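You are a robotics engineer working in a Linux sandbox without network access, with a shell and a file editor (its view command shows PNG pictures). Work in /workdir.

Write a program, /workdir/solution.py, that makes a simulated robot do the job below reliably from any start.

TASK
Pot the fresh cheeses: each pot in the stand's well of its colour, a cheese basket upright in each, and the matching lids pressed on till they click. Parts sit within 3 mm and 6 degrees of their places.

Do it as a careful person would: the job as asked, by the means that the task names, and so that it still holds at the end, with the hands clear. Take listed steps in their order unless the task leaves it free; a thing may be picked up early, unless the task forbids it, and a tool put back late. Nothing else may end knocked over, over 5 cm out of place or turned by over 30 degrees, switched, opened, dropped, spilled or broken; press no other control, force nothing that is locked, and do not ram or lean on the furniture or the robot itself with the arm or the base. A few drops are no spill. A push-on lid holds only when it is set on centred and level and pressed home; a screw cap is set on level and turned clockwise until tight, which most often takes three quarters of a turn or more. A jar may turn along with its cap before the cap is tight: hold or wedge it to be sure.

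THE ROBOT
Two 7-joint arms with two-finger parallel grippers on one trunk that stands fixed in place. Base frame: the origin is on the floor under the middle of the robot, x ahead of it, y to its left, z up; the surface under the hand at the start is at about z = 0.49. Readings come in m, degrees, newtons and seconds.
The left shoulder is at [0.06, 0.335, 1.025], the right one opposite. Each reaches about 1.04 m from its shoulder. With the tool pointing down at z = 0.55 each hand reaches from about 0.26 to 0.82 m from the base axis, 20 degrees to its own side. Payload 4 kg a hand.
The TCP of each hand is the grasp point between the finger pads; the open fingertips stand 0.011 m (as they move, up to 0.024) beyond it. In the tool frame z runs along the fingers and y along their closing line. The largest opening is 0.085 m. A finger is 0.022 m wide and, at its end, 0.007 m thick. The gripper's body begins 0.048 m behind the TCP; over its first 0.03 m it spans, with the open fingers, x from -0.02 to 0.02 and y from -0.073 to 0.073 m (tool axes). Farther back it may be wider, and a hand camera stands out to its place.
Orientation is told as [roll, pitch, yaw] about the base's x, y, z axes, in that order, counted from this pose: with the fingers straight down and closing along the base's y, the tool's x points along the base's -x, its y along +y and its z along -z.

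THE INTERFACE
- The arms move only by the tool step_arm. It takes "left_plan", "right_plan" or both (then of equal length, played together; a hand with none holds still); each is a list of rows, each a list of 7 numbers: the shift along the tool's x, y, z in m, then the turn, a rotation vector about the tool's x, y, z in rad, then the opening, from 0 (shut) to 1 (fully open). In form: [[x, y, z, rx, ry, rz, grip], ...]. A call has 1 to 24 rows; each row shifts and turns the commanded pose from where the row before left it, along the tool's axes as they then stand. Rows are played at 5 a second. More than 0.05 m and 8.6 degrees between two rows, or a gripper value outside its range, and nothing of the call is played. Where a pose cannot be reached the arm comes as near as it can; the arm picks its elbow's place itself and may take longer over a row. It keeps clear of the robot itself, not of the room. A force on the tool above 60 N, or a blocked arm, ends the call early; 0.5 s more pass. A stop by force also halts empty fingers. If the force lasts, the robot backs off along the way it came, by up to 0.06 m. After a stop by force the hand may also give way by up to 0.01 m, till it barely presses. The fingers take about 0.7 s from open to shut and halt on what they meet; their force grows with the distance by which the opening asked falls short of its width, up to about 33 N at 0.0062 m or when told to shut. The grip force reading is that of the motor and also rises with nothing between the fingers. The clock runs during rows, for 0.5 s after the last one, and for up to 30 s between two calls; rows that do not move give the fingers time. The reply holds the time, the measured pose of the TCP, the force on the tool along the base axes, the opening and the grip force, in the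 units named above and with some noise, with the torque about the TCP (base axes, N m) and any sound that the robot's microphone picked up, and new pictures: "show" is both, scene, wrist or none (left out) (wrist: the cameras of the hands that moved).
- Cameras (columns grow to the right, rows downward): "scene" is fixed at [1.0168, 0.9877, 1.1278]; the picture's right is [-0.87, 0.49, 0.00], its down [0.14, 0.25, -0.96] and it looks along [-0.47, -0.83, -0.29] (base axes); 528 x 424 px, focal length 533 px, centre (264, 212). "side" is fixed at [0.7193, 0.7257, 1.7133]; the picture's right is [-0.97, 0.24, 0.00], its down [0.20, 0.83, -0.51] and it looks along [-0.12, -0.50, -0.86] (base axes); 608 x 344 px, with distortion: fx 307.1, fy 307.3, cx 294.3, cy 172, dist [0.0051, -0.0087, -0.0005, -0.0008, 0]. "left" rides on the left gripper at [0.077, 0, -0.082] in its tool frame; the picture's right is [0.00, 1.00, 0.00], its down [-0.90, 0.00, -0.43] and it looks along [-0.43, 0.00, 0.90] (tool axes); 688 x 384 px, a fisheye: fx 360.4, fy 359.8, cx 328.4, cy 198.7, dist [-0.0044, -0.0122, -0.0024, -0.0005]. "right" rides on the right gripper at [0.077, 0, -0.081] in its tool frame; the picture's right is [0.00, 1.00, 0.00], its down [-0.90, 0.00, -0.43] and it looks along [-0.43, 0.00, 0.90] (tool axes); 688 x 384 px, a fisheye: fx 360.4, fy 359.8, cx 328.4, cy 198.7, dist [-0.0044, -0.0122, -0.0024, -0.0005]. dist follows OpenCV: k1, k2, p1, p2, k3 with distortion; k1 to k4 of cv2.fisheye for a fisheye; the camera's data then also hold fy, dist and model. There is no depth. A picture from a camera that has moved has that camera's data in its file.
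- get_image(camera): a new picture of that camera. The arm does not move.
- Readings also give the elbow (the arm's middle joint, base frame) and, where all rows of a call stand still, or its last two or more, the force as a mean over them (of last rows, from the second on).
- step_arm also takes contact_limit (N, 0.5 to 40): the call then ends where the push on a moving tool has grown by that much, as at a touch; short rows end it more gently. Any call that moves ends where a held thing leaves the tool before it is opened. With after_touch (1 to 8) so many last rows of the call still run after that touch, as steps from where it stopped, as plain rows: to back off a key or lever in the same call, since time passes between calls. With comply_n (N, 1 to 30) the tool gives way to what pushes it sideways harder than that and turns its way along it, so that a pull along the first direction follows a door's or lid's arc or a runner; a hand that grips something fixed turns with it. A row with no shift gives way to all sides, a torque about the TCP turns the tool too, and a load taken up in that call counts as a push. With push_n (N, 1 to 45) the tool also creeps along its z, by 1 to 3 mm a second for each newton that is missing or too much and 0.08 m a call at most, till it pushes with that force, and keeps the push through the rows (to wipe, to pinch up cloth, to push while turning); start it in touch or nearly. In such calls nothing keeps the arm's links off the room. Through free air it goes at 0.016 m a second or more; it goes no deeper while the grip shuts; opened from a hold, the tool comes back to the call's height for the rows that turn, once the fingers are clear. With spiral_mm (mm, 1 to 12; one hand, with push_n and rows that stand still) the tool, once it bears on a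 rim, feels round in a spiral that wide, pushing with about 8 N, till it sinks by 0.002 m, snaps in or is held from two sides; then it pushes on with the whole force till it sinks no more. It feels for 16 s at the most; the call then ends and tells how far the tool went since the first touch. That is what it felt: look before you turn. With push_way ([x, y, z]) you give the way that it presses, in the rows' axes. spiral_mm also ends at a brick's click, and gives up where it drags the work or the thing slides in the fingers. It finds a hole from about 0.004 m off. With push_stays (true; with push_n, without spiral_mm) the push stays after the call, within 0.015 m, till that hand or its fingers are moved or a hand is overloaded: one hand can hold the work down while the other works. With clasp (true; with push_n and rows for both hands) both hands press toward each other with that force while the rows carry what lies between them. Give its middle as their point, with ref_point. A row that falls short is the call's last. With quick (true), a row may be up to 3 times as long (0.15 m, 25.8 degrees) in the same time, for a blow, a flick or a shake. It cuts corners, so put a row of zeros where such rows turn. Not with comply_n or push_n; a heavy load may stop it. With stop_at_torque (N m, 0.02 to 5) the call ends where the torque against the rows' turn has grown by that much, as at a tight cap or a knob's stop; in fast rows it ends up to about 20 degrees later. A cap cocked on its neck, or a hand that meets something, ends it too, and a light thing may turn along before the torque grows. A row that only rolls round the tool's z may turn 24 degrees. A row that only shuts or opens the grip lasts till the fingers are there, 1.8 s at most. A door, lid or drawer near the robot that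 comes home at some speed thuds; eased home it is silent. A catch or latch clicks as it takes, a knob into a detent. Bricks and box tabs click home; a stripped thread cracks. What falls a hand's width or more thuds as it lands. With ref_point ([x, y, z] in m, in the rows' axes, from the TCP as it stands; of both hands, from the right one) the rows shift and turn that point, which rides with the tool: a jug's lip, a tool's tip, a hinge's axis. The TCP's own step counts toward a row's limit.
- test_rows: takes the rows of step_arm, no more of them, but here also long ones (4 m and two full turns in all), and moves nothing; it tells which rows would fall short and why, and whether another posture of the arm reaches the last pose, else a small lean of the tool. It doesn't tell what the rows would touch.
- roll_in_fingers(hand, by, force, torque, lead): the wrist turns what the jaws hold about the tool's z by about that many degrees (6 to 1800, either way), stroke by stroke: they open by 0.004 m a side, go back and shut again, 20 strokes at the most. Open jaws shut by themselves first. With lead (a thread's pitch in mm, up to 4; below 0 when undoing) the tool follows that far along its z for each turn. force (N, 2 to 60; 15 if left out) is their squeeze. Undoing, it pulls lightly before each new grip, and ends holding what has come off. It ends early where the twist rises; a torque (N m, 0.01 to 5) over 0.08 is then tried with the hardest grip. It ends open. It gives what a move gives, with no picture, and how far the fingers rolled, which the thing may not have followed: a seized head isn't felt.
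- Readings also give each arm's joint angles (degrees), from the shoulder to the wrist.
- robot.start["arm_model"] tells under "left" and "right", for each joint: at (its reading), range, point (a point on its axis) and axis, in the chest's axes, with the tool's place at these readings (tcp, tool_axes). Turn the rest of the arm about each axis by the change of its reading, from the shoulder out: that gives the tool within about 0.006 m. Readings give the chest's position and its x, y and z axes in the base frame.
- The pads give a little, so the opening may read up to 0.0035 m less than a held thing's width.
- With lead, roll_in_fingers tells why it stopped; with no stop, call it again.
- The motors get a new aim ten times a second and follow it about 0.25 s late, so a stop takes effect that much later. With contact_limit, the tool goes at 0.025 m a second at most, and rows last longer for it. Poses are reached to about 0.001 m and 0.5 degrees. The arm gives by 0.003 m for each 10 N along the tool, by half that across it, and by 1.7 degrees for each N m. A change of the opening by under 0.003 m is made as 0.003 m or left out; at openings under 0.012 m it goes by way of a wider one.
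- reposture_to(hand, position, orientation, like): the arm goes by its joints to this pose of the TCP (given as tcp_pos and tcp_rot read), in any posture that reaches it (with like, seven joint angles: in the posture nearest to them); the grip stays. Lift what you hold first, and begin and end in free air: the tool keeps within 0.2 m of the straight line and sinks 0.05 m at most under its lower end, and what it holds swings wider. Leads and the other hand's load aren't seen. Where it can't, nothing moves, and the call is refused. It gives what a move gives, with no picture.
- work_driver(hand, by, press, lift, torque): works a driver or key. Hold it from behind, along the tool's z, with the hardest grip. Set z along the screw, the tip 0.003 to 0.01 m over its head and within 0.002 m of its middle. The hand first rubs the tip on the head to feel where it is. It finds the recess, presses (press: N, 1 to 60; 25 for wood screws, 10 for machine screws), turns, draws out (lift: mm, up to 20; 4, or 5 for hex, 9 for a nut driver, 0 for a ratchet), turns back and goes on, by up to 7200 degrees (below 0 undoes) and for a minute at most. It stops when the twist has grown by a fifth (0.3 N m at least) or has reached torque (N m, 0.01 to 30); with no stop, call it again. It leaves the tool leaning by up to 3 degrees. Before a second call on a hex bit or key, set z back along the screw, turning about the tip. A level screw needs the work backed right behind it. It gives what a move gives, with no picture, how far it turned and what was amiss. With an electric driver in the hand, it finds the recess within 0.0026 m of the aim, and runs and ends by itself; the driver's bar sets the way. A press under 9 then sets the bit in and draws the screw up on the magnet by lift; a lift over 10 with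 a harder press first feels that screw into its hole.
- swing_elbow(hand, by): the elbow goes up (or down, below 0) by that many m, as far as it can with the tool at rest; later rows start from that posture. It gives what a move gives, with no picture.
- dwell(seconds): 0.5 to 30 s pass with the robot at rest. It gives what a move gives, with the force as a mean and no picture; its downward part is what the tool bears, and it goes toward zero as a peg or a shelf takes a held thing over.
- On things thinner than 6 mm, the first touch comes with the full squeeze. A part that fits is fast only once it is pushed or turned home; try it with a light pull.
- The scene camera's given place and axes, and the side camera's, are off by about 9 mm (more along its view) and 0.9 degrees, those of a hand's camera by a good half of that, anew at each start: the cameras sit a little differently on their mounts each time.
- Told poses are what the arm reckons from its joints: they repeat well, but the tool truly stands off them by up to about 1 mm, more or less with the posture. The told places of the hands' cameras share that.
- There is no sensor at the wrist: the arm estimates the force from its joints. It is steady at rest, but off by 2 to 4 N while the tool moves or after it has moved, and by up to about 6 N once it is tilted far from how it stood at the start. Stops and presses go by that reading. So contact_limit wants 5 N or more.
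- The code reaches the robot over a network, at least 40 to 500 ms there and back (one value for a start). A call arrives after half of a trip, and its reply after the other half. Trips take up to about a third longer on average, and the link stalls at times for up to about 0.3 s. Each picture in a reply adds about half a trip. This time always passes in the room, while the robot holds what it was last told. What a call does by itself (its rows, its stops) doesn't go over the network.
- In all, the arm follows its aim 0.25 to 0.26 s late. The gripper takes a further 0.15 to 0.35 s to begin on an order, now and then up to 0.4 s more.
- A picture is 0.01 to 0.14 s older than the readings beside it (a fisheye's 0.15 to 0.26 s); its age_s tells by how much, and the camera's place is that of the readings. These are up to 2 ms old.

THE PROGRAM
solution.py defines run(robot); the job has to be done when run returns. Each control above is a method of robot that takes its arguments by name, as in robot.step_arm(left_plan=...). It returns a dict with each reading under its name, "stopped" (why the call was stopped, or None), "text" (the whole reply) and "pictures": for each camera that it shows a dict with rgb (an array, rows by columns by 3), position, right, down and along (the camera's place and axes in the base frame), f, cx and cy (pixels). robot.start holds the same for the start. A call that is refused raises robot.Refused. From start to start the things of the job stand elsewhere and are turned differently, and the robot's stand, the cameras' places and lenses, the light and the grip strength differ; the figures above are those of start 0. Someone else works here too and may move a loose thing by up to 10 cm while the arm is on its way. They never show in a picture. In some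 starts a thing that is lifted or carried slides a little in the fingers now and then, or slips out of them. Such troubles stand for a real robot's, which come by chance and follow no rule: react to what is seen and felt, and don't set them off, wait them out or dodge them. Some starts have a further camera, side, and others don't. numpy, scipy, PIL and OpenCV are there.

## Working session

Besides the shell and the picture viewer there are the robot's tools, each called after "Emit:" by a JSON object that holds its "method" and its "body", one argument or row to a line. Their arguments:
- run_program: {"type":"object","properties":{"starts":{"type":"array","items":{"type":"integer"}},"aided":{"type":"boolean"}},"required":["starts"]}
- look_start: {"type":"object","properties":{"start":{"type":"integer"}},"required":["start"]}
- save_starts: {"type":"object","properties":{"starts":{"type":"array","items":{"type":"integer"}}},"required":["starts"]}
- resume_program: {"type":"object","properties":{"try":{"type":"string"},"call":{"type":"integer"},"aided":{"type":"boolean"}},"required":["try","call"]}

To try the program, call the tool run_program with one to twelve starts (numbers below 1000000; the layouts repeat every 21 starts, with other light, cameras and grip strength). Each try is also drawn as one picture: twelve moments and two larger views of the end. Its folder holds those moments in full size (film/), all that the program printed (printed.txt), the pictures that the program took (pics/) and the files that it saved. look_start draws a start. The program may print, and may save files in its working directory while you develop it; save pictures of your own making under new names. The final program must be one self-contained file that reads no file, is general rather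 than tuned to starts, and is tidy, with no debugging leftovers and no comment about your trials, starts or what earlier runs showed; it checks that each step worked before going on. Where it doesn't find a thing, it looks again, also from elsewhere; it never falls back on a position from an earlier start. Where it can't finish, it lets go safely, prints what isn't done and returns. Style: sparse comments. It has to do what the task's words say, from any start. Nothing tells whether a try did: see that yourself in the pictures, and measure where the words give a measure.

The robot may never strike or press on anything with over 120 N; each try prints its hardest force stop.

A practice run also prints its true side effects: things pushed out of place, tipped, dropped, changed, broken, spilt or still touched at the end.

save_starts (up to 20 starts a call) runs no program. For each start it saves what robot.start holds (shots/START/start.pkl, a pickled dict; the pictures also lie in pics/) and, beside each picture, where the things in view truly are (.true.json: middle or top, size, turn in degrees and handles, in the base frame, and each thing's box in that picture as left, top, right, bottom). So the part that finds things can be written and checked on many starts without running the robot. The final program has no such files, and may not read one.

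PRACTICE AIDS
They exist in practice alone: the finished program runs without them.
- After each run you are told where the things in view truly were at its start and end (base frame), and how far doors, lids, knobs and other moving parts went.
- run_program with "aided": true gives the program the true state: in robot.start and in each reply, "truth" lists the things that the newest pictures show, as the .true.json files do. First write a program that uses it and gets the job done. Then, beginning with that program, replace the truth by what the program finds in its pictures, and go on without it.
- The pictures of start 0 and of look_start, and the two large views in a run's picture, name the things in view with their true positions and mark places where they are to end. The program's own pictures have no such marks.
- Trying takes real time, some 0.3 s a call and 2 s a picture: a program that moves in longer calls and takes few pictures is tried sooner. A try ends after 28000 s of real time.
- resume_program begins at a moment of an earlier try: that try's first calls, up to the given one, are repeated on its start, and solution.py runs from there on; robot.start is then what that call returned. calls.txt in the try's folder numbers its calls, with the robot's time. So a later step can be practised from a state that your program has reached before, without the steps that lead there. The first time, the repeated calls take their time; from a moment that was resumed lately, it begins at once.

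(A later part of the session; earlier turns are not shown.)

```bash
cd /workdir && cat src/d_scene.py
```

```text
CELL = 0.004
GRID = np.stack(np.meshgrid(np.arange(0.2, 1.05, CELL), np.arange(-0.5, 0.85, CELL), indexing="ij"), -1)
COARSE = (0.014, 0.01, 0.006, 0.004, 0.003, 0.002)
FINE = (0.005, 0.003, 0.002, 0.0015)
SLACK = 0.001
BOARD = STAND = 0.014
KINDS = ("pot", "basket", "lid")
SEAT = {"pot": 0.0, "basket": 0.004, "lid": 0.043}


def from_above(views, names, height):
    """Colour layers of the views laid onto a level plane, and the weight with which each cell is seen."""
    points = np.dstack([GRID, np.full(GRID.shape[:2], height)])
    sums, seen = np.zeros((len(names), *GRID.shape[:2]), np.float32), np.zeros(GRID.shape[:2], np.float32)
    for view in views:
        pixels = view.project(points)
        weight = view.sample(view.free, pixels) / 255 * np.maximum(unit(view.place - points)[..., 2], 0) ** 4
        sums += [view.sample(view.layers[name], pixels) / 255 * weight for name in names]
        seen += weight
    return sums / (seen + 0.01), seen


def find_wells(views, heights):
    """Four rings, one of each colour, on the corners of the stand's rectangle."""
    radius = np.hypot(*np.mgrid[-12:13, -12:13]) * CELL
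    ring, outside = np.abs(radius - 0.031) < 0.004, np.abs(radius - 0.043) < 0.004
    kernel = np.float32(ring / ring.sum() - outside / outside.sum())
    best = 2.0, None
    for height in heights:
        peaks = []
        for layer in from_above(views, COLOURS, height)[0]:
            score = cv2.filter2D(np.float32(layer), -1, kernel)
            cells = np.argwhere((score == cv2.dilate(score, np.ones((9, 9)))) & (score > 0.3))
            peaks.append(sorted(((score[i, j], *GRID[i, j]) for i, j in cells), reverse=True)[:4])
        for choice in map(np.array, itertools.product(*peaks)):
            spans = sorted(np.linalg.norm(a - b) for a, b in itertools.combinations(choice[:, 1:], 2))
            score = choice[:, 0].sum() - 20 * np.abs(spans - np.repeat([0.092, 0.096, 0.133], 2)).max()
            if score > best[0]:
                best = score, [Thing("well", c, [x, y, height - 0.003]) for c, (_, x, y) in zip(COLOURS, choice)]
    return best[1]


def seat(kind, well):
    """A thing of this kind where it belongs at this well."""
    return Thing(kind, "white" if kind == "basket" else well.colour, well.point(SEAT[kind] + SHAPES[kind].height / 2))


class Scene:
    """What is known of the work top: the stand with what sits in it, and the loose parts."""

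    def __init__(self, wells):
        self.wells, self.seated, self.loose, self.carried = wells, [], [], []
        self.ground = self.room = None
        self.examined = []

    @property
    def board(self):
        return np.mean([well.point(0)[2] for well in self.wells]) - STAND

    @property
    def table(self):
        return self.board - BOARD

    @property
    def levels(self):
        return np.array([self.table, self.board, self.board + STAND])

    def everything(self):
        return self.wells + self.seated + self.loose

    def stand_frame(self):
        centres = np.array([well.centre for well in self.wells])
        side = unit(min(centres[1:] - centres[0], key=np.linalg.norm) * [1, 1, 0])
        return centres.mean(0) * [1, 1, 0] + self.board * UP, np.stack([side, np.cross(UP, side), UP], 1)

    def square_up(self):
        """Put the wells exactly on the corners of the stand's rectangle."""
        middle, frame = self.stand_frame()
        corners = np.array([(well.centre - middle) @ frame for well in self.wells])
        for well, corner in zip(self.wells, corners):
            well.centre = middle + frame @ (np.sign(corner) * [0.046, 0.048, STAND + well.shape.height / 2])

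    def missing(self, colour):
        """The kinds of part of this colour that are not all accounted for."""
        known = collections.Counter(thing.kind for thing in self.seated + self.loose + self.carried if thing.colour == colour)
        return ["basket"] * (known["basket"] < 4) if colour == "white" else [k for k in ("pot", "lid") if not known[k]]

    def complete(self):
        return not any(map(self.missing, (*COLOURS, "white")))

    def blobs(self, view, colour):
        """Places under patches of this colour that no known thing explains, the most telling first."""
        mask = np.uint8((view.layers[colour] > 127) & (view.free > 0))
        for thing in self.everything():
            if view.facing(thing.centre, 70):
                view.cover(mask, thing.hull(), 2)
        if colour == "white":
            middle, frame = self.stand_frame()
            outline = [[*np.clip(0.115 * heading(a)[:2], -0.096, 0.096), z] for a in range(0, 360, 10) for z in (0, STAND)]
            view.cover(mask, middle + np.array(outline) @ frame.T, 2)
        _, _, stats, _ = cv2.connectedComponentsWithStats(cv2.morphologyEx(mask, cv2.MORPH_OPEN, np.ones((3, 3))))
        for left, top, width, height, area in stats[1:]:
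            ray = view.rays([left + width / 2, top + height / 2])
            reach = (self.board + 0.018 - view.place[2]) / min(ray[2], -0.1)
            spot, scale = view.place + reach * ray, reach / view.lens["f"]
            inside = (spot[:2] > GRID[0, 0]).all() and (spot[:2] < GRID[-1, -1]).all()
            if inside and ray[2] < -0.6 and area * scale ** 2 > 0.0003 and 0.035 < max(width, height) * scale < 0.11:
                yield abs(np.sqrt(width * height) * scale - 0.06) + 0.05 * ray[2], spot

    def implausible(self, guess, views):
        """A penalty for a pose in mid-air, and a larger one for a pose inside the stand or another thing."""
        lowest, (middle, _) = guess.hull()[:, 2].min(), self.stand_frame()
        seats = [seat(guess.kind, well).centre - guess.centre for well in self.wells if self.stack(well) or guess.kind == "pot"]
        sunk = any(np.hypot(x, y) < 0.025 and z > 0.004 for x, y, z in seats)
        twin = any(other.kind == guess.kind and np.linalg.norm(other.centre - guess.centre) < 0.02 for other in self.everything())
        if sunk or twin or not -0.02 < lowest - self.board < 0.09:
            return 1.0
        if np.linalg.norm((guess.centre - middle)[:2]) < 0.09:
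            return 0.1 * (guess.axis[2] < -0.5) + (lowest < self.board + STAND - 0.004 or guess.hollow(views))
        return 0.05 * (guess.axis[2] < -0.5) + 0.15 * ramp(np.abs(lowest - self.levels).min(), 0.002, 0.005)

    def identify(self, colour, spots, views, enough):
        """Add the missing part of this colour that stands or lies on one of these spots, if the views bear one out."""
        others, kinds = self.everything(), self.missing(colour)
        probe = Thing(kinds[0], colour, np.mean(spots, 0) + 0.025 * UP)
        views = [view for view in views if view.facing(probe.centre)]
        best = sorted(views, key=lambda v: -len(probe.contour(v)[0]) / np.linalg.norm(v.place - probe.centre) ** 2)[:5]
        axes = [UP, -UP, *SPOKES[::2], *(unit(UP + 0.4 * heading(a)) for a in range(0, 360, 90))]
        guesses = [Thing(kind, colour, spot, axis).rest_on(spot[2]) for kind in kinds for spot in spots for axis in axes]
        guesses += [seat(kind, well) for kind in kinds for well in self.ready(kind, colour) if len(spots) > 1]

        def merit(guess):
            score, count = guess.match(best, others)
            return score * min(count / 60, 1) - self.implausible(guess, best)

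        for reaches, keep in ((COARSE[:3], 5 + len(spots)), (COARSE[3:] + FINE, 1)):
            for guess in guesses:
                fit([[guess]], best, reaches, FREE, others)
            guesses = sorted(guesses, key=merit, reverse=True)[:keep]
        note('try', colour, len(spots), probe.centre, guesses[0], guesses[0].centre, guesses[0].axis, merit(guesses[0]), guesses[0].match(best, others))
        if merit(guesses[0]) > enough:
            self.admit(guesses[0], views)

    def admit(self, thing, views):
        for well in self.ready(thing.kind, thing.colour):
            part = seat(thing.kind, well)
            if np.linalg.norm(part.centre - thing.centre) < 0.008 and self.sits_right(part, views, 0.55):
                return self.seated.append(part)
        self.settle(thing, views)
        self.loose.append(thing)

    def detect(self, views):
        """Look in the views for the parts that are not known."""
        for colour in (*COLOURS, "white"):
            tried = []
            while self.missing(colour) and len(tried) < 13:
                spots = [blob for view in views for blob in self.blobs(view, colour)
                         if all(np.linalg.norm(blob[1] - old) > 0.015 for old in tried)]
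                if not spots:
                    break
                tried.append(min(spots, key=lambda blob: blob[0])[1])
                self.identify(colour, [tried[-1] - 0.023 * UP], views, 0.35)

    def search_stand(self, views):
        """Look for missing parts in, between and on top of what the stand holds."""
        middle, frame = self.stand_frame()
        views = [view for view in views if view.facing(middle, 20)]
        heights = (STAND + 0.005, 0.055) if self.seated else (STAND + 0.005,)
        spots = [middle + frame @ spot for spot in itertools.product((-0.047, 0, 0.047), (-0.047, 0, 0.047), heights)]
        for colour in (*COLOURS, "white"):
            if self.missing(colour) and len(views) > 1:
                self.identify(colour, spots, views, 0.58)

    def settle(self, thing, views):
        """Refine a thing's pose; if it nearly stands or lies on a level surface, make it do so exactly."""
        if thing.wrong_way_up(views):
            thing.axis = -thing.axis
        fit([[thing]], views, FINE, FREE, self.everything())
        upright = Thing(thing.kind, thing.colour, thing.centre, UP * np.sign(thing.axis[2]))
        ideal = min(upright, thing.copy().lay(), key=lambda pose: angle(pose.axis, thing.axis))
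        ideal.rest_on(min(self.levels, key=lambda level: abs(level - ideal.hull()[:, 2].min())))
        thing.settled = angle(ideal.axis, thing.axis) < 8 and abs(ideal.centre[2] - thing.centre[2]) < 0.004
        if thing.settled:
            thing.centre, thing.axis = ideal.centre, ideal.axis
            fit([[thing]], views, FINE, RESTING, self.everything())

    def confirm(self, thing, view):
        """Whether the thing is still about where it was; if so, its pose is refreshed."""
        others, options = [other for other in self.everything() if other is not thing], []
        for reaches in (FINE[1:], COARSE[1:3] + FINE):
            guess = thing.copy()
            fit([[guess]], [view], reaches, RESTING, others)
            options.append((*guess.match([view], others, SLACK), guess))
        score, count, guess = max(options, key=lambda option: option[0])
        note('confirm', thing, guess.centre - thing.centre, score, count)
        if score < 0.3 + 20 * guess.apart(thing) or count < 20 or guess.apart(thing) > 0.009 or guess.wrong_way_up([view]):
            return False
        thing.centre, thing.axis = guess.centre, guess.axis
        return True

    def sits_right(self, part, views, enough=0.35):
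        """Whether the views show the part at its seat rather than beside it, raised or askew."""
        others, guess, free = [other for other in self.everything() if other is not part], part.copy(), part.copy()
        fit([[guess]], views, FINE[1:], RESTING, others)
        fit([[free]], views, COARSE[2:], FREE, others)
        (score, count), rival = guess.match(views, others, SLACK), free.match(views, others, SLACK)[0]
        note('seated', part, guess.centre - part.centre, score, count, 'free', free.centre - part.centre, angle(free.axis, UP), rival)
        if count < 15:
            return True
        askew = free.apart(part) > 0.005 and rival > score + 0.15
        return score > enough and guess.apart(part) < 0.003 and not askew and not part.hollow(views)

    def stand_match(self, parts, views):
        scores, counts = np.array([part.match(views, parts + self.loose, SLACK) for part in parts]).T
        return scores @ counts / max(counts.sum(), 1), counts.sum()

    def follow_stand(self, views):
        """Whether the stand is about where it was; if so, its pose is refreshed."""
        parts = [part.copy() for part in self.wells + self.seated]
        fit([parts], views, FINE, RESTING, parts + self.loose)
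        score, count = self.stand_match(parts, views)
        note('stand', parts[0].centre - self.wells[0].centre, score, count)
        if count < 40 or score < 0.45:
            return False
        for part, fitted in zip(self.wells + self.seated, parts):
            part.centre = fitted.centre
        return True

    def regain_stand(self, views):
        """Find the stand after it has been moved, and take along what sits in it."""
        rings = find_wells(views, [self.wells[0].point(0.01)[2]])
        if rings is None:
            return False
        old, new = (np.array([well.centre for well in wells]) for wells in (self.wells, rings))
        a, b = ((centres - centres.mean(0)) @ [1, 1j, 0] for centres in (old, new))
        R, shift = turn(np.angle(np.vdot(a, b)) * UP), (new - old).mean(0) * [1, 1, 0]
        parts = self.wells + self.seated
        for part in parts:
            part.centre = old.mean(0) + shift + R @ (part.centre - old.mean(0))
        fit([parts], views, COARSE, RESTING, self.everything())
        return self.follow_stand(views)

    def stack(self, well):
        """What sits in this well, from the bottom up."""
        return [part for part in self.seated if np.linalg.norm((part.centre - well.centre)[:2]) < 0.01]

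    def ready(self, kind, colour="white"):
        """The wells that can take a thing of this kind and colour now."""
        return [well for well in self.wells if len(self.stack(well)) == KINDS.index(kind) and colour in ("white", well.colour)]

    def update(self, views):
        """Forget what the views no longer show in its place, and find it anew."""
        if not self.follow_stand(views):
            self.regain_stand(views)
        for thing in list(self.loose):
            near = [view for view in views if view.facing(thing.centre, 35)]
            score, count = thing.match(near, self.everything(), SLACK)
            note('update', thing, score, count) if count else 0
            if count > 40 and score < 0.4:
                self.loose.remove(thing)
            elif count > 120:
                self.settle(thing, near)
        self.detect(views)
        self.search_stand(views)
        tops = [stack[-1] for stack in map(self.stack, self.wells) if stack]
        amiss = [top for top in tops if not self.sits_right(top, [view for view in views if view.facing(top.centre, 45)])]
        if amiss:
            self.seated = [part for part in self.seated if part not in amiss]
            self.detect(views)
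            self.search_stand(views)

    def surprises(self, view, place):
        """Whether the view shows something new close to this place."""
        spots = [spot for colour in (*COLOURS, "white") for _, spot in self.blobs(view, colour)
                 if np.linalg.norm((spot - place)[:2]) < 0.11 and all(np.linalg.norm(spot - old) > 0.025 for old in self.examined)]
        self.examined += spots
        return bool(spots)

    def chart(self, views):
        """Map the board's outline, the clutter beside it and the level places where things can be set down."""
        (dark,), seen = from_above(views, ["board"], self.board)
        _, labels, stats, _ = cv2.connectedComponentsWithStats(np.uint8(dark > 0.5))
        cells = np.argwhere(labels == 1 + np.argmax(stats[1:, cv2.CC_STAT_AREA]))
        board = np.zeros(seen.shape, np.uint8)
        cv2.fillConvexPoly(board, np.int32(np.round(cv2.boxPoints(cv2.minAreaRect(np.int32(cells[:, ::-1]))))), 1)
        bare, seen = np.zeros(seen.shape), np.zeros(seen.shape, bool)
        points = np.dstack([GRID, np.full(seen.shape, self.table + 0.02)])
        for view in views:
            mask, pixels = view.free.copy(), view.project(points)
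            for thing in self.loose:
                if view.facing(thing.centre, 70):
                    view.cover(mask, thing.hull(), 4)
            shown = (view.sample(mask, pixels) == 255) & (unit(view.place - points)[..., 2] > 0.7)
            bare = np.maximum(bare, shown * sum(view.sample(view.layers[name], pixels) / 255 for name in ("wood", "board")))
            seen |= shown
        clutter = cv2.morphologyEx(np.uint8(seen & (bare < 0.3) & (board == 0)), cv2.MORPH_OPEN, np.ones((5, 5)))
        self.ground = cv2.dilate(np.float32(BOARD * board + 0.035 * clutter), np.ones((3, 3)))
        beside = (bare > 0.5) & (board == 0) & (cv2.distanceTransform(1 - board, cv2.DIST_L2, 3) * CELL < 0.2)
        self.room = sum(cv2.distanceTransform(np.uint8(level), cv2.DIST_L2, 3) for level in (board, beside)) * CELL

    def clearance(self, points, skip=()):
        """The gaps from these points down to the work top and across to the nearest thing."""
        cells = np.clip(np.round((points[:, :2] - GRID[0, 0]) / CELL).astype(int), 0, np.array(GRID.shape[:2]) - 1)
        middle, frame = self.stand_frame()
        over_stand = np.abs((points - middle) @ frame[:, :2]).max(1) < 0.098
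        ground = self.table + np.maximum(self.ground[tuple(cells.T)], (BOARD + STAND) * over_stand)
        low = points[points[:, 2] < self.board + 0.1]
        gaps = [thing.distance(low).min(initial=1) for thing in self.everything() if thing not in skip]
        return (points[:, 2] - ground).min(), min(gaps)

    def spots(self, skip):
        """Free level places with their cost, as points on the surface."""
        points = np.dstack([GRID, self.table + self.ground])[::5, ::5][self.room[::5, ::5] > 0.055]
        middle, frame = self.stand_frame()
        gap = np.min([np.abs((points - middle) @ frame[:, :2]).max(1) - 0.095]
                     + [thing.distance(points) for thing in self.loose if thing is not skip], axis=0)
        cost = ramp(gap, 0.11, 0.06) + 0.3 * (points[:, 2] < self.board - 0.005)
        return points[gap > 0.06], cost[gap > 0.06]
```

```bash
cd /workdir && cat src/e_arm.py src/f_plan.py
```

```text
class Trouble(Exception):
    """A step did not go as planned; the job looks again and goes on."""


class OutOfReach(Trouble):
    """The arm did not get to the pose that it was sent to."""


def hand_points(*widths):
    """Points all over the fingers, the palm, the camera and the wrist, in the tool frame."""
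    boxes = [box for width in widths for box in finger_boxes(width)]
    boxes += [np.array(box) for box in ([(-0.038, -0.045, -0.15), (0.038, 0.045, -0.063)],
                                        [(0.04, -0.025, -0.115), (0.098, 0.025, -0.07)],
                                        [(-0.048, -0.048, -0.22), (0.085, 0.048, -0.15)])]
    return np.array([p for box in boxes for p in itertools.product(*np.linspace(box.min(0), box.max(0), 3).T)])


class Arm:
    def __init__(self, robot, side):
        self.robot, self.side, self.reply = robot, side, robot.start
        model = robot.start["arm_model"][side]
        chest, axes = np.array(robot.start["chest position"]), np.array(robot.start["chest axes"])
        self.shoulder, elbow, wrist, tcp = (chest + np.array(p) @ axes for p in (*model["point"][1::2], model["tcp"]))
        self.links = [np.linalg.norm(a - b) for a, b in ((elbow, self.shoulder), (wrist, elbow), (tcp, wrist))]
        self.sense, self.zero = -np.sign(np.dot(model["axis"][6], model["tool_axes"][2])), 0.0
        self.zero = model["at"][6] - self.roll(wrist - elbow, (np.array(model["tool_axes"]) @ axes).T)
        self.outward = 1 if side == "left" else -1
        self.aim, self.width, self.held, self.heard = self.pose(), OPENING, None, ""
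        self.floor = self.aim[0][2] - 0.06
        self.mount, self.grey = np.zeros(6), np.float32([0.31, 0.32, 0.335])

    def read(self, name):
        return self.reply[f"{self.side}_{name}"]

    def pose(self):
        R = Rotation.from_euler("xyz", self.read("tcp_rot"), degrees=True).as_matrix() @ DOWN
        return np.array(self.read("tcp_pos")), R

    def roll(self, forearm, R):
        hinge = np.cross(forearm, R[..., 2])
        turned = np.degrees(np.arctan2(np.sum(hinge * R[..., 1], -1), np.sum(hinge * R[..., 0], -1)))
        return (self.zero + self.sense * turned + 180) % 360 - 180

    def posture(self, p, R):
        """Distance from shoulder to wrist and the wrist's three joint angles, with the elbow up and a little out."""
        upper, fore, hand = self.links
        span = p - hand * R[..., 2] - self.shoulder
        stretch, line = np.linalg.norm(span, axis=-1, keepdims=True), unit(span)
        along, up = (upper ** 2 - fore ** 2 + stretch ** 2) / (2 * stretch), unit(UP - line * line[..., 2:])
        bend = 0.93 * up + 0.37 * self.outward * np.cross(up, line)
        forearm = span - along * line - np.sqrt(np.maximum(upper ** 2 - along ** 2, 0)) * bend
        yaw = angle(np.cross(bend, line), np.cross(forearm, R[..., 2]))
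        return stretch[..., 0], yaw, angle(forearm, R[..., 2]), self.roll(forearm, R)

    def strain(self, p, R):
        """Zero for an easy pose, growing toward the arm's limits, infinite beyond them."""
        stretch, yaw, pitch, roll = self.posture(p, R)
        over = np.stack(np.broadcast_arrays(
            (stretch - sum(self.links[:2]) + 0.045) / 0.033, (0.46 - stretch) / 0.08, (yaw - 55) / 40, (pitch - 95) / 15,
            (42 - pitch) / 20, (np.abs(roll) - 90) / 55, (-self.outward * p[..., 1] - 0.16) / 0.15))
        return np.where(over.max(0) > 1, np.inf, (np.maximum(over, 0) ** 2).sum(0))

    def lifted(self, p, R, held=None):
        """The position, raised till the hand and its load clear everything on the work top."""
        points = np.vstack([HAND, *([held.hull()] if held else [])])
        lowest = (R[..., 2, :] @ points.T).min(-1)
        return p + np.maximum(self.floor - lowest - p[..., 2], 0)[..., None] * UP

    def play(self, rows, **options):
        for first in range(0, len(rows), 24):
            plan = [[*map(float, row), self.width / OPENING] for row in rows[first:first + 24]]
            try:
                self.reply = self.robot.step_arm(**{f"{self.side}_plan": plan}, **options)
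            except self.robot.Refused as refusal:
                self.aim = self.pose()
                raise Trouble(f"a move of the {self.side} arm was refused: {refusal}") from refusal
            self.heard += "".join(line for line in self.reply["text"].splitlines() if line.startswith("heard"))
            if self.reply["stopped"]:
                self.aim = self.pose()
                return False
        return True

    def follow(self, way, pace=0.04, **options):
        """Move through the poses in straight lines; tells whether nothing stopped the arm."""
        rows, (p0, R0) = [], self.aim
        for p, R in way:
            v = rotvec(R0.T @ R)
            count = int(np.ceil(max(np.linalg.norm(p - p0) / pace, np.linalg.norm(v) / 0.145)))
            rows += [[*(p - p0) @ R0 @ turn(v * i / count) / count, *v / count] for i in range(count)]
            p0, R0 = p, R
        self.aim = way[-1]
        return self.play(rows + [np.zeros(6)], **options)

    def off_by(self, p, R):
        at, turned = self.pose()
        return np.linalg.norm(at - p) + 0.1 * np.linalg.norm(rotvec(turned.T @ R))

    def move(self, way):
        """Follow the way through free air and make sure of its end."""
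        for _ in range(3):
            if not self.follow(way):
                raise Trouble(f"the {self.side} arm was stopped: {self.reply['stopped']}")
            self.check_load()
            self.aim, way = self.pose(), way[-1:]
            if self.off_by(*way[0]) < 0.004:
                return
        raise OutOfReach(f"the {self.side} arm fell short")

    def travel(self, p, R):
        """Go to the pose above everything, turning the wrist the way that keeps it within its range."""
        p0, R0 = self.aim
        (lean0, twist0), (lean, twist) = lean_twist(R0), lean_twist(R)
        routes = []
        for end, dip in itertools.product(twist + 2 * np.pi * np.arange(-1, 2), (0, 0.5, 1)):
            count = 3 + int(max(abs(end - twist0), np.linalg.norm(lean - lean0)) / 0.55)
            s = np.linspace(0, 1, count)[:, None]
            turns = attitude((lean0 + (lean - lean0) * s) * (1 - dip * np.sin(np.pi * s)), twist0 + (end - twist0) * s)
            places = self.lifted(p0 + (p - p0) * s, turns, self.held)
            roll = np.unwrap(self.posture(places, turns)[3], period=360)
            overrun = abs(roll[-1] - roll[0] + self.read("joint angles")[6]) / 30
            routes.append((overrun + dip + np.minimum(self.strain(places, turns), 4).max(), list(zip(places, turns))))
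        self.move(min(routes, key=lambda route: route[0])[1] + [(p, R)])

    def feel(self, way):
        """Follow the way slowly, or till something is touched; tells whether the hand got to its end."""
        return self.follow(way, pace=0.01, contact_limit=9)

    def push(self, force, **options):
        """Press straight down on what the hand or its load touches."""
        self.play(np.zeros((8, 6)), push_n=force, push_way=list(map(float, -UP @ self.aim[1])), **options)
        self.aim = self.pose()

    def snapped(self):
        return "snap" in self.heard

    def holding(self):
        return self.held is not None and self.read("grip_width") > self.width + 0.004

    def check_load(self):
        if self.held and not self.holding():
            raise Trouble(f"the {self.held} slipped out of the fingers")

    def grip(self, width):
        self.width = min(width, OPENING)
        self.play([np.zeros(6)])

    def look(self):
        return View(self.robot.get_image(camera=self.side)["pictures"][self.side], self)

    def observe(self, target, distance, facing=180, slant=0):
        """Look at the target from about this distance, side and slant, or as near to that as is easy."""
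        out, options = unit((target - self.shoulder) * [1, 1, 0]), []
        for extra, twist in itertools.product(range(0, 50, 10), range(facing - 90, facing + 91, 15)):
            gaze = unit(np.tan(np.radians(extra)) * out + np.tan(np.radians(slant)) * heading(twist) - UP)
            R = attitude(swing(-UP, gaze), np.radians(twist)) @ turn(swing(GAZE, UP))
            p = self.lifted(target - distance * gaze - R @ LENS, R, self.held)
            options.append((self.strain(p, R) + extra / 15 + abs(twist - facing) / 45, p, R))
        cost, p, R = min(options, key=lambda option: option[0])
        if cost == np.inf:
            return []
        try:
            self.travel(p, R)
        except Trouble:
            if self.held:
                raise
        return [self.look()]

    def wound(self):
        """Whether the arm has drifted far from its usual posture."""
        joints = self.read("joint angles")
        return abs(joints[0]) > 100 or joints[1] < -5 or not -100 < joints[2] < 20 or abs(joints[4]) > 110 or joints[5] < 5

    def park(self):
        """Draw back beside the shoulder, where the other arm has room, and unwind if need be."""
        p, R = self.shoulder + [0.37, 0.14 * self.outward, 0.06], attitude(np.zeros(3), np.pi)
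        if self.off_by(p, R) > 0.01:
            with contextlib.suppress(Trouble):
                self.travel(p, R)
        if self.wound() and self.pose()[0][2] > self.floor + 0.1:
            with contextlib.suppress(self.robot.Refused):
                self.reply = self.robot.reposture_to(hand=self.side, position=list(map(float, p)), orientation=[0, 0, 180],
                                                     like=[0, 20, -25, 90, 10, 80, float(self.posture(p, R)[3])])
            self.aim = self.pose()
            note('unwound', self.side, self.read("joint angles"))


HAND = hand_points(OPENING, 0.0)


WIDTH = {"pot": 0.058, "basket": 0.044, "lid": 0.059}
ENTRY = {"pot": 0.014, "basket": 0.046, "lid": 0.019}
# Height of the pinch on the thing, how far the fingertips reach past it, and the cost of so shallow a grip.
GRIPS = {"pot": ((0.0415, 0.017, 0), (0.0415, 0.011, 0.8), (0.0415, 0.005, 3)),
         "basket": ((0.047, 0.008, 0), (0.036, 0.013, 0), (0.036, 0.008, 0.8), (0.036, 0.004, 3), (0.02, 0.005, 3)),
         "lid": ((0.0125, 0.0075, 0), (0.0135, 0.006, 0.2), (0.014, 0.004, 0.5))}
FOOT_GRIPS = {"pot": ((0.016, 0.011, 0),), "basket": ((0.02, 0.012, 0),), "lid": ((0.007, 0.0075, 0), (0.005, 0.005, 0.5))}
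SKEWS = [sign * skew for skew in (10, 20, 30, 45, 60, 75, 90, 105, 120, 135, 150) for sign in (1, -1)]
TWISTS = turn(np.radians(np.arange(0, 360, 10))[:, None] * UP)
ROOMY, TIGHT = 0.02, 0.008
HAND_AROUND = {(kind, spare): hand_points(WIDTH[kind], WIDTH[kind] + spare) for kind in KINDS for spare in (ROOMY, TIGHT)}
STANDOFF = 0.1

Place = collections.namedtuple("Place", "cost p R goal well", defaults=(None,) * 4)
NOWHERE = Place(np.inf)


def in_hand(thing, skew, height, bite):
    """The thing in the tool frame, gripped across its axis with the tool skewed from it by that many degrees."""
    axis = turn([0, np.radians(skew), 0]) @ -UP
    pinch = (fingertip(WIDTH[thing.kind]) - bite) * UP
    return Thing(thing.kind, thing.colour, pinch - axis * (height - thing.shape.height / 2), axis)


def aligned(held, axis):
    """The tool's attitudes, all round this axis, that bring the held thing into line with it."""
    return turn(swing(UP, axis)) @ TWISTS @ turn(swing(held.axis, UP))


def last_bit(held):
    """How far short of its seat the thing has to be let go, so that the fingertips stay off the rim that takes it."""
    if held.kind == "lid":
        return 0.0
    width = WIDTH[held.kind]
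    tips = np.array(list(itertools.product((-0.011, 0.011), (-width / 2, width / 2), [fingertip(width)])))
    return max(ENTRY[held.kind] + 0.0025 - ((tips - held.point(0)) @ held.axis).min(), 0.0)


class Planner:
    """Chooses hands, grips and places. A thing that cannot go straight home is set down in between."""

    def __init__(self, scene, arms):
        self.scene, self.arms, self.failed = scene, arms, []

    def hover(self, arm, p, R, held):
        """Where the camera sees the place past the held thing."""
        return arm.lifted(p + 0.07 * UP - 0.035 * unit(R[..., 0] * [1, 1, 0]), R, held)

    def standoff(self, arm, p, R):
        return arm.lifted(p - STANDOFF * R[..., 2], R)

    def cheapest(self, arm, costs, places, attitudes, hand, skip):
        """Of these poses, the best one in which the hand has room: its cost and its index."""
        best = np.inf, None
        for i in np.argsort(costs)[:150]:
            if costs[i] >= best[0]:
                break
            p, R = places[i], attitudes[i]
            below, beside = self.scene.clearance(np.vstack([p + (hand - back * UP) @ R.T for back in (0, 0.03)]), skip)
            if below > 0.002 and beside > 0.002:
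                failures = sum(side == arm.side and np.linalg.norm(p - q) < 0.03 and np.trace(R.T @ Q) > 2.7
                               for side, q, Q in self.failed)
                tight = 1.5 * ramp(beside, 0.016, 0.002) ** 2 + ramp(below, 0.0045, 0.002)
                best = min(best, (costs[i] + tight + 2 * failures, i))
        return best

    def grasp(self, arm, thing, held, spare):
        """The best pose from which the arm takes the thing so that it is held like this."""
        R = aligned(held, thing.axis)
        p, gaze = thing.centre - R @ held.centre, R @ GAZE
        costs = arm.strain(p, R) + arm.strain(self.standoff(arm, p, R), R) + arm.strain(arm.lifted(p, R, held), R)
        costs += (np.maximum(angle(gaze, -UP) - 30, 0) / 40) ** 2 + 0.3 * np.maximum(gaze[:, 0], 0)
        costs[R[:, 2, 2] > -0.5] = np.inf
        cost, i = self.cheapest(arm, costs, p, R, HAND_AROUND[thing.kind, spare], [thing])
        return Place(cost, p[i], R[i]) if cost < np.inf else NOWHERE

    def release(self, arm, held, centres, costs, attitudes, skip):
        """The best of these places for the held thing's middle, in the best of these attitudes."""
        R = np.tile(attitudes, (len(centres), 1, 1))
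        p = np.repeat(centres, len(attitudes), 0) - R @ held.centre
        costs = np.ravel(costs) + arm.strain(p, R) + arm.strain(self.hover(arm, p, R, held), R)
        costs[R[:, 2, 2] > -0.4] = np.inf
        cost, i = self.cheapest(arm, costs, p, R, HAND_AROUND[held.kind, ROOMY], skip)
        return Place(cost, p[i], R[i], held.moved(p[i], R[i])) if cost < np.inf else NOWHERE

    def into(self, arm, held, well, attitudes, thing=None):
        goal, skew, gap = seat(held.kind, well), angle(held.axis, -UP), last_bit(held)
        if skew > 38 or gap > 0.016:
            return NOWHERE
        costs = (skew / 22) ** 2 + 0.3 * np.maximum((attitudes @ GAZE)[:, 0], 0)
        place = self.release(arm, held, [goal.centre + gap * UP], costs, attitudes, [thing, *self.scene.stack(well)])
        return place._replace(goal=goal, well=well) if place.goal else NOWHERE

    def relays(self, thing):
        """A few free spots within easy reach of both arms, with their costs."""
        points, costs = self.scene.spots(thing)
        R = np.broadcast_to(attitude(np.zeros(3), np.pi), (len(points), 3, 3))
        costs = costs + sum(np.minimum(arm.strain(points + height * UP, R), 2) for arm in self.arms for height in (0.03, 0.15))
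        chosen = []
        for i in np.argsort(costs):
            if len(chosen) < 12 and all(np.linalg.norm(points[i] - points[j]) > 0.06 for j in chosen):
                chosen.append(i)
        return points[chosen], costs[chosen]

    def aside(self, arm, held, relays, thing=None):
        """The best place in between: upright if the grip allows, else lying so that it can be stood up next."""
        (points, costs), skew = relays, angle(held.axis, -UP)
        if not len(points):
            return NOWHERE
        upright = NOWHERE
        if skew < 66:
            extra = np.repeat(costs + 2.5 + (skew / 60) ** 2, len(TWISTS))
            upright = self.release(arm, held, points + held.shape.height / 2 * UP, extra, aligned(held, UP), [thing])
        if upright.cost < 7 or skew < 25:
            return upright
        lying = Thing(held.kind, held.colour, np.zeros(3), [1, 0, 0]).lay().rest_on(0)
        R = TWISTS @ min(aligned(held, lying.axis), key=lambda option: option[2, 2])
        centres, onward = (points + lying.centre)[:, None], (TWISTS @ attitude([0, 0.7, 0], 0))[None]
        later = np.min([other.strain(centres, onward) + other.strain(centres + 0.1 * UP, onward) for other in self.arms], axis=0)
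        extra = costs[:, None] + 7 + ((skew - 90) / 45) ** 2 + later
        return min(upright, self.release(arm, held, centres[:, 0], extra, R, [thing]), key=lambda place: place.cost)

    def place(self, arm, held, relays, thing=None):
        """Where to take the held thing: home if that is easy enough."""
        homes = [self.into(arm, held, well, aligned(held, UP), thing) for well in self.scene.ready(held.kind, held.colour)]
        best = min([NOWHERE, *homes], key=lambda place: place.cost)
        return best if best.cost < 2.5 else min(best, self.aside(arm, held, relays, thing), key=lambda place: place.cost)

    def adjust(self, arm, place):
        """The same place for the thing as it sits in the fingers now, with the least turn of the hand."""
        R = (turn(swing(place.R @ arm.held.axis, place.goal.axis)) @ place.R)[None]
        if place.well:
            return self.into(arm, arm.held, place.well, R)
        return self.release(arm, arm.held, [place.goal.centre], 0, R, [])

    def pick(self, thing, spare):
        """The arm and pose for the grip that brings the thing furthest on its way, or None."""
        best, relays = (np.inf, None), self.relays(thing)
        grips = (FOOT_GRIPS if thing.axis[2] < -0.5 else GRIPS)[thing.kind]
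        for skew, (height, bite, shallow), arm in itertools.product([0, *SKEWS], grips, self.arms):
            held = in_hand(thing, skew, height, bite)
            grasp = self.grasp(arm, thing, held, spare)
            cost = grasp.cost + shallow + 0.3 * (abs(skew) > 40 and height > 0.045)
            if cost + (0 if abs(skew) < 38 else 2.5 if abs(skew) < 66 else 7) < best[0]:
                cost += self.place(arm, held, relays, thing).cost
                if cost < best[0]:
                    best = cost, (arm, grasp.p, grasp.R)
        note('pick', thing, best[0])
        return best[1]
```

```bash
cd /workdir && cat src/g_job.py
```

```text
class Job:
    def __init__(self, robot):
        self.arms = self.left, self.right = Arm(robot, "left"), Arm(robot, "right")
        self.scene = self.planner = self.upset = self.busy = self.bias = None
        self.clicked, self.tries = set(), collections.Counter()

    def use(self, arm):
        (self.right if arm is self.left else self.left).park()
        if arm.wound():
            arm.park()
        return arm

    def find_stand(self):
        """Scan from the height at which the hands start till the stand's wells show."""
        for arm, x, y in ((self.left, 0.6, 0.18), (self.left, 0.55, 0.3), (self.left, 0.7, 0.1), (self.left, 0.6, 0.5),
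                          (self.right, 0.6, -0.05), (self.right, 0.6, -0.25)):
            views = self.use(arm).observe(np.array([x, y, arm.floor - 0.2]), 0.33)
            wells = find_wells(views, arm.floor - np.arange(0.08, 0.42, 0.01))
            if wells:
                return arm, wells
        raise Trouble("the stand is nowhere to be seen")

    def survey(self):
        """Measure the stand, both camera mounts and all the parts together."""
        first, wells = self.find_stand()
        scene = self.scene = Scene(wells)
        self.planner = Planner(scene, self.arms)
        views = []
        for arm in sorted(self.arms, key=lambda arm: arm is not first):
            self.use(arm).floor = scene.board + 0.125
            target = scene.stand_frame()[0] + [0, 0 if arm is first else 0.13 * arm.outward, 0.02]
            own = [view for distance, facing, slant in ((0.29, 180, 33), (0.23, 120, 0), (0.28, 50, 30))
                   for view in arm.observe(target, distance, facing * arm.outward, slant)]
            if arm is first:
                fit([[well] for well in wells], own, COARSE + FINE, LEVEL, arms=[arm])
                scene.square_up()
            fit([wells], own, FINE if arm is first else COARSE + FINE, LEVEL * (arm is first), arms=[arm])
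            views += own + self.sweep(arm)
        scene.detect(views)
        fit([wells] + [[thing] for thing in scene.loose], views, FINE, LEVEL, scene.everything(), self.arms)
        for thing in scene.loose:
            scene.settle(thing, views)
        scene.chart(views)
        for arm in self.arms:
            arm.floor = scene.board + 0.11
        note('calibrated', [arm.mount for arm in self.arms], scene.board, len(views), [str(t) for t in scene.loose if not t.settled])

    def sweep(self, arm, spread=1.0):
        """Pictures from above of the arm's half of the work top."""
        middle = self.scene.stand_frame()[0]
        corners = np.array([(0.13, 0.12, 0), (0.13, 0.36, 0), (-0.11, 0.36, 0), (-0.11, 0.12, 0)]) * [1, arm.outward, 1]
        self.use(arm)
        return [view for corner in corners for view in arm.observe(middle + spread * corner, 0.36)]

    def inspect(self, arm, place):
        """Look over a place from three sides and bring the scene up to date."""
        place = np.array([*place[:2], self.scene.board + 0.02])
        views = [view for facing, slant in ((180, 25), (140, 0), (90, 25))
                 for view in arm.observe(place, 0.3, facing * arm.outward, slant)]
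        for view in views if arm.held else ():
            view.hide(arm.held.moved(*view.tool))
        self.scene.update(views)

    def in_fingers(self, view, held):
        """Where the view shows the thing that was about so in the hand: the pose, its score and the old pose's."""
        (p, R), others = view.tool, self.scene.wells + self.scene.seated
        rocks = held.kind == "pot"
        freedom = np.kron(np.eye(2), R) @ np.diag([0.01, 0.001 + 0.003 * rocks, 0.01, 0.02 + 0.15 * rocks, 0.2, 0])
        before, usual = held.moved(p, R).match([view], others)
        if usual < 12:
            return held, 0.0, 0.0
        slips = itertools.product((-0.005, 0, 0.006, 0.012), (0, 0.15, -0.15), [COARSE[2:]])
        options = []
        for drop, tilt, reaches in ((0, 0, FINE[2:]), (0, 0, FINE), *slips):
            thing = Thing(held.kind, held.colour, held.centre, turn([0, tilt, 0]) @ held.axis).moved(p - drop * UP, R)
            fit([[thing]], [view], reaches, freedom, others)
            score, count = thing.match([view], others)
            options.append((thing.seen_from(p, R), score / (1 + max(usual - count, 0) / (2 * count + 6))))
        return *max(options, key=lambda option: option[1] - 10 * option[0].apart(held)), before

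    def approach(self, arm, thing, p, R, spare):
        """Bring the open fingers round the thing, watching it on the way; gives its pose in the tool frame."""
        scene, held = self.scene, thing.seen_from(p, R)
        self.use(arm).width = WIDTH[thing.kind] + spare
        arm.travel(self.planner.standoff(arm, p, R), R)
        for stops in ((0.075, 0.045), ()):
            view = arm.look()
            if not scene.confirm(thing, view):
                raise Trouble(f"the {thing} is not where it was")
            if scene.surprises(view, thing.centre):
                raise Trouble(f"something new lies next to the {thing}")
            R = turn(swing(R @ held.axis, thing.axis)) @ R
            p = thing.centre - R @ held.centre
            if stops:
                arm.move([(p - back * R[:, 2], R) for back in stops])
        if not arm.feel([(p - 0.037 * R[:, 2], R), (p, R)]):
            raise Trouble(f"the hand met something on its way to the {thing}")
        return thing.seen_from(*arm.pose())

    def pick(self, arm, thing, p, R, spare):
        held, width = self.approach(arm, thing, p, R, spare), WIDTH[thing.kind]
        seen, score, _ = self.in_fingers(arm.look(), held)
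        note('around', thing, held.centre, held.axis, seen.centre - held.centre, seen.axis - held.axis, score)
        if score < 0.35 or np.linalg.norm(seen.centre - held.centre) > 0.007:
            raise Trouble(f"the {thing} is not between the fingers")
        arm.grip(width - 0.014)
        if not -0.009 < arm.read("grip_width") - width < 0.004:
            raise Trouble(f"the fingers did not close on the {thing}")
        self.scene.loose.remove(thing)
        self.scene.carried = [thing]
        self.clicked -= {thing.colour} if thing.kind == "lid" else set()
        if not (thing.settled and seen.apart(held) < 0.004):
            held = seen
        # Later pictures are read against this one, which cancels the camera's own error.
        self.bias = seen.centre - held.centre, seen.axis - held.axis
        arm.held = Thing(held.kind, held.colour, held.centre * [1, 0, 1], unit(held.axis * [1, 0, 1]))
        p, R = arm.aim
        arm.move([(p + 0.015 * UP, R), (arm.lifted(p - 0.06 * R[:, 2], R, arm.held), R)])

    def load_shifted(self, arm, view):
        """See how the thing sits in the fingers now; tells whether it has slid. It is then hidden in the view."""
        held, (shift, tilt) = arm.held, self.bias
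        arm.check_load()
        expected = Thing(held.kind, held.colour, held.centre + shift, unit(held.axis + tilt))
        seen, score, before = self.in_fingers(view, expected)
        note('load', held, seen.centre - expected.centre, seen.axis - expected.axis, score, arm.read("grip_width"), held.centre, held.axis)
        slid = seen.apart(expected) > 0.0022 and score > max(before + 0.2, 0.35)
        if slid:
            arm.held = Thing(held.kind, held.colour, seen.centre - shift, unit(seen.axis - tilt))
            note('SLID', held)
        view.hide(arm.held.moved(*view.tool))
        return slid

    def put(self, arm):
        """Set the held thing down: in its place if the arm can, else in between."""
        planner = self.planner
        for attempt in range(6):
            place = (planner.place if attempt < 4 else planner.aside)(arm, arm.held, planner.relays(None))
            if place.goal is None:
                break
            note('put', place.goal, place.goal.centre, place.goal.axis, place.cost, place.well)
            self.busy, goal = (arm, place.goal.centre), None
            with contextlib.suppress(OutOfReach):
                goal = self.hover(arm, place) and self.lower(arm, place)
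            if goal:
                return self.let_go(arm, goal, place.well)
            planner.failed.append((arm.side, place.p, place.R))
        raise Trouble(f"the {arm.held} could not be set down")

    def hover(self, arm, place):
        """Bring the held thing above the place; tells whether that is still as it was."""
        arm.travel(self.planner.hover(arm, place.p, place.R, arm.held), place.R)
        view = arm.look()
        self.load_shifted(arm, view)
        if self.scene.follow_stand([view]) if place.well else not self.scene.surprises(view, place.goal.centre):
            return True
        self.inspect(arm, place.goal.centre)
        return False

    def lower(self, arm, place):
        """Bring the held thing down the last way by feel; gives where it then is, or None if it does not get there."""
        touches = 0
        for _ in range(6):
            place = self.planner.adjust(arm, place)
            if place.goal is None or touches == 2:
                return None
            p, R, entry = place.p, place.R, ENTRY[arm.held.kind] - last_bit(arm.held) if place.well else 0.004
            above, middle = p + (entry + 0.009) * UP, p + R @ arm.held.centre
            arm.move([(np.array([*p[:2], max(arm.aim[0][2], above[2])]), R), (above, R)])
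            view = arm.look()
            if self.load_shifted(arm, view):
                continue
            if place.well:
                score, count = self.scene.stand_match(self.scene.wells + self.scene.seated, [view])
                note('near', score, count)
                if count > 40 and score < 0.2:
                    return None
            error = (middle - arm.held.moved(*arm.pose()).centre) * [1, 1, 0]
            arm.aim, arm.heard = arm.pose(), ""
            arm.feel([(above * UP + (arm.aim[0] + error) * [1, 1, 0] - 0.003 * UP, arm.aim[1]),
                      (p * UP + (arm.aim[0] + error) * [1, 1, 0] - 0.0015 * UP, arm.aim[1])])
            note('lowered', error, arm.pose()[0][2] - p[2], arm.read("ft_force"), bool(arm.reply["stopped"]), arm.heard)
            if not place.well:
                return place.goal
            for options in ({}, {"spiral_mm": 4}):
                if arm.held.kind == "lid" and not arm.snapped() and 0.0035 < arm.pose()[0][2] - p[2] < 0.01:
                    arm.push(10, **options)
                    note('spiral', options, arm.pose()[0] - p, arm.reply["stopped"])
            if arm.snapped():
                return place.goal
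            self.load_shifted(arm, arm.look())
            now = arm.held.moved(*arm.pose())
            if now.centre[2] - middle[2] < 0.0035 and np.linalg.norm(now.centre - middle) < 0.006 and angle(now.axis, UP) < 8:
                return place.goal
            touches += 1
            arm.move([(arm.aim[0] + (entry + 0.009) * UP, R)])
        return None

    def let_go(self, arm, goal, well):
        scene, (p, R) = self.scene, arm.aim
        arm.grip(WIDTH[goal.kind] + 0.016)
        arm.held, scene.carried, goal.settled = None, [], True
        (scene.seated if well else scene.loose).append(goal)
        if well and arm.snapped():
            self.clicked.add(goal.colour)
        arm.move([(p - 0.04 * R[:, 2], R), (self.planner.standoff(arm, p, R), R)])
        view = arm.look()
        if not well:
            if not scene.confirm(goal, view):
                raise Trouble(f"the {goal} did not stay where it was put")
        elif not (scene.follow_stand([view]) and scene.sits_right(goal, [view])):
            raise Trouble(f"the {goal} does not sit right")

    def press(self, lid):
        """Push on the lid's middle with the shut fingertips, harder each time, till it clicks."""
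        options, top = [], lid.point(lid.shape.height)
        for arm, lean in itertools.product(self.arms, (0, 0.15, 0.3, 0.45)):
            R = turn(swing(-UP, unit(lean * unit((top - arm.shoulder) * [1, 1, 0]) - UP))) @ TWISTS @ DOWN
            p = top - fingertip(0) * R[:, :, 2] + 0.011 * lean * UP
            costs = arm.strain(p, R) + arm.strain(self.planner.standoff(arm, p, R), R) + 6 * lean + 0.3 * (R @ GAZE)[:, 0]
            costs += 0.1 * np.linalg.norm(rotvec(R @ arm.aim[1].T), axis=1) + np.linalg.norm(arm.aim[0] - top)
            options.append((costs.min(), arm, p[costs.argmin()], R[costs.argmin()]))
        cost, arm, p, R = min(options, key=lambda option: option[0])
        if cost == np.inf:
            raise Trouble(f"the {lid} is out of reach")
        self.busy, before = (arm, top), lid.centre
        self.use(arm).travel(self.planner.standoff(arm, p, R), R)
        view = arm.look()
        if not (self.scene.follow_stand([view]) and self.scene.sits_right(lid, [view])):
            raise Trouble(f"the {lid} is not where it was")
        p = p + lid.centre - before
        arm.width, arm.heard = 0.0, ""
        arm.move([(p + 0.04 * UP, R)])
        arm.grip(0.0)
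        arm.move([(p + 0.01 * UP, R)])
        arm.feel([(p - 0.002 * UP, R)])
        for force in (20, 32, 45):
            if not arm.snapped():
                arm.push(force)
                note('press', lid, force, arm.pose()[0] - p, arm.read("ft_force"), arm.heard, arm.reply["stopped"])
        if arm.snapped():
            self.clicked.add(lid.colour)
        arm.move([(p + 0.05 * UP, R)])
        if not arm.snapped():
            raise Trouble(f"the {lid} did not click")

    def ditch(self, arm):
        """Set down what the hand holds, on a free spot if it can get to one."""
        place = self.planner.aside(arm, arm.held, self.planner.relays(None))
        if place.goal is not None:
            with contextlib.suppress(Trouble):
                arm.travel(self.planner.hover(arm, place.p, place.R, arm.held), place.R)
                arm.move([(place.p + 0.04 * UP, place.R)])
        p, R = arm.pose()
        if arm.holding():
            arm.feel([(p - (arm.held.moved(p, R).hull()[:, 2].min() - self.scene.table + 0.01) * UP, R)])
        self.busy = arm, p

    def recover(self):
        """Free the hand, rise clear and look over the place where things went wrong."""
        arm, self.upset = self.busy[0], False
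        arm.aim = arm.pose()
        if arm.holding():
            self.ditch(arm)
        arm.held, self.scene.carried, arm.aim = None, [], arm.pose()
        p, R = arm.aim
        arm.grip(arm.read("grip_width") + 0.016)
        arm.follow([(arm.lifted(p - 0.05 * R[:, 2], R), R)])
        arm.aim, arm.width = arm.pose(), OPENING
        self.inspect(self.use(arm), p)
        if np.linalg.norm((self.busy[1] - p)[:2]) > 0.12:
            self.inspect(arm, self.busy[1])
        if not self.scene.complete():
            self.inspect(arm, self.scene.stand_frame()[0])

    def unclicked(self):
        return [part for part in self.scene.seated if part.kind == "lid" and part.colour not in self.clicked]

    def allowed(self, key, limit):
        self.tries[key] += 1
        return self.tries[key] <= limit

    def carry(self, thing, spare):
        """Take the thing a step on its way, opening the fingers this much wider than it; tells whether that can be done."""
        plan = self.planner.pick(thing, spare)
        if not (plan and self.allowed(str(thing), 40 if thing.kind == "basket" else 14)):
            return False
        arm, p, R = plan
        self.busy = arm, thing.centre
        self.planner.failed.append((arm.side, p, R))
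        self.pick(arm, thing, p, R, spare)
        self.planner.failed.pop()
        self.put(arm)
        return True

    def advance(self, kind):
        """Take the next step with things of this kind; tells whether there was one."""
        scene = self.scene
        for lid in self.unclicked():
            if self.allowed(lid, 2):
                self.press(lid)
                return True
            if self.allowed(("reseat", lid.colour), 2):
                scene.seated.remove(lid)
                scene.loose.append(lid)
                return True
        things = [thing for thing in scene.loose if thing.kind == kind and scene.ready(kind, thing.colour)]
        things.sort(key=lambda thing: np.linalg.norm(thing.centre - scene.stand_frame()[0]))
        if any(self.carry(thing, spare) for spare in (ROOMY, TIGHT) for thing in things):
            return True
        for gap, other in sorted(((thing.distance(other.hull()).min(), other) for thing in things for other in scene.loose
                                  if other not in things), key=lambda pair: pair[0]):
            if gap < 0.05 and self.allowed(("make room", kind), 4) and self.carry(other, ROOMY):
                return True
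        if scene.ready(kind) and self.allowed(("search", kind), 3):
            scene.loose = [thing for thing in scene.loose if thing not in things]
            spread = 0.7 + 0.25 * self.tries["search", kind]
            scene.update([view for arm in self.arms for view in self.sweep(arm, spread)])
            if not scene.complete():
                self.inspect(self.use(self.arms[self.tries["search", kind] % 2]), scene.stand_frame()[0])
            return True
        return False

    def stage(self, kind):
        """Bring every thing of this kind to its place."""
        for _ in range(60):
            try:
                if self.upset:
                    self.recover()
                if not self.advance(kind):
                    return
            except Trouble as trouble:
                note('TROUBLE', trouble)
                self.upset = True

    def undone(self):
        scene = self.scene
        left = [f"no {kind} at the {well.colour} well" for well in scene.wells for kind in KINDS[len(scene.stack(well)):]]
        return left + [f"the {lid} has not clicked" for lid in self.unclicked()]

    def work(self):
        self.survey()
        for _ in range(3):
            for kind in KINDS:
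                self.stage(kind)
            self.inspect(self.use(self.left), self.scene.stand_frame()[0])
            if not self.undone():
                break
        return self.undone()


def run(robot):
    job = Job(robot)
    try:
        undone = job.work()
    except (Trouble, robot.Refused) as trouble:
        undone = [str(trouble), *(job.undone() if job.scene else ["nothing is potted"])]
    with contextlib.suppress(Trouble, robot.Refused):
        if any(arm.held for arm in job.arms):
            job.recover()
        for arm in job.arms:
            arm.park()
    print("Not done: " + "; ".join(undone) if undone else "All four cheeses are potted.")
```

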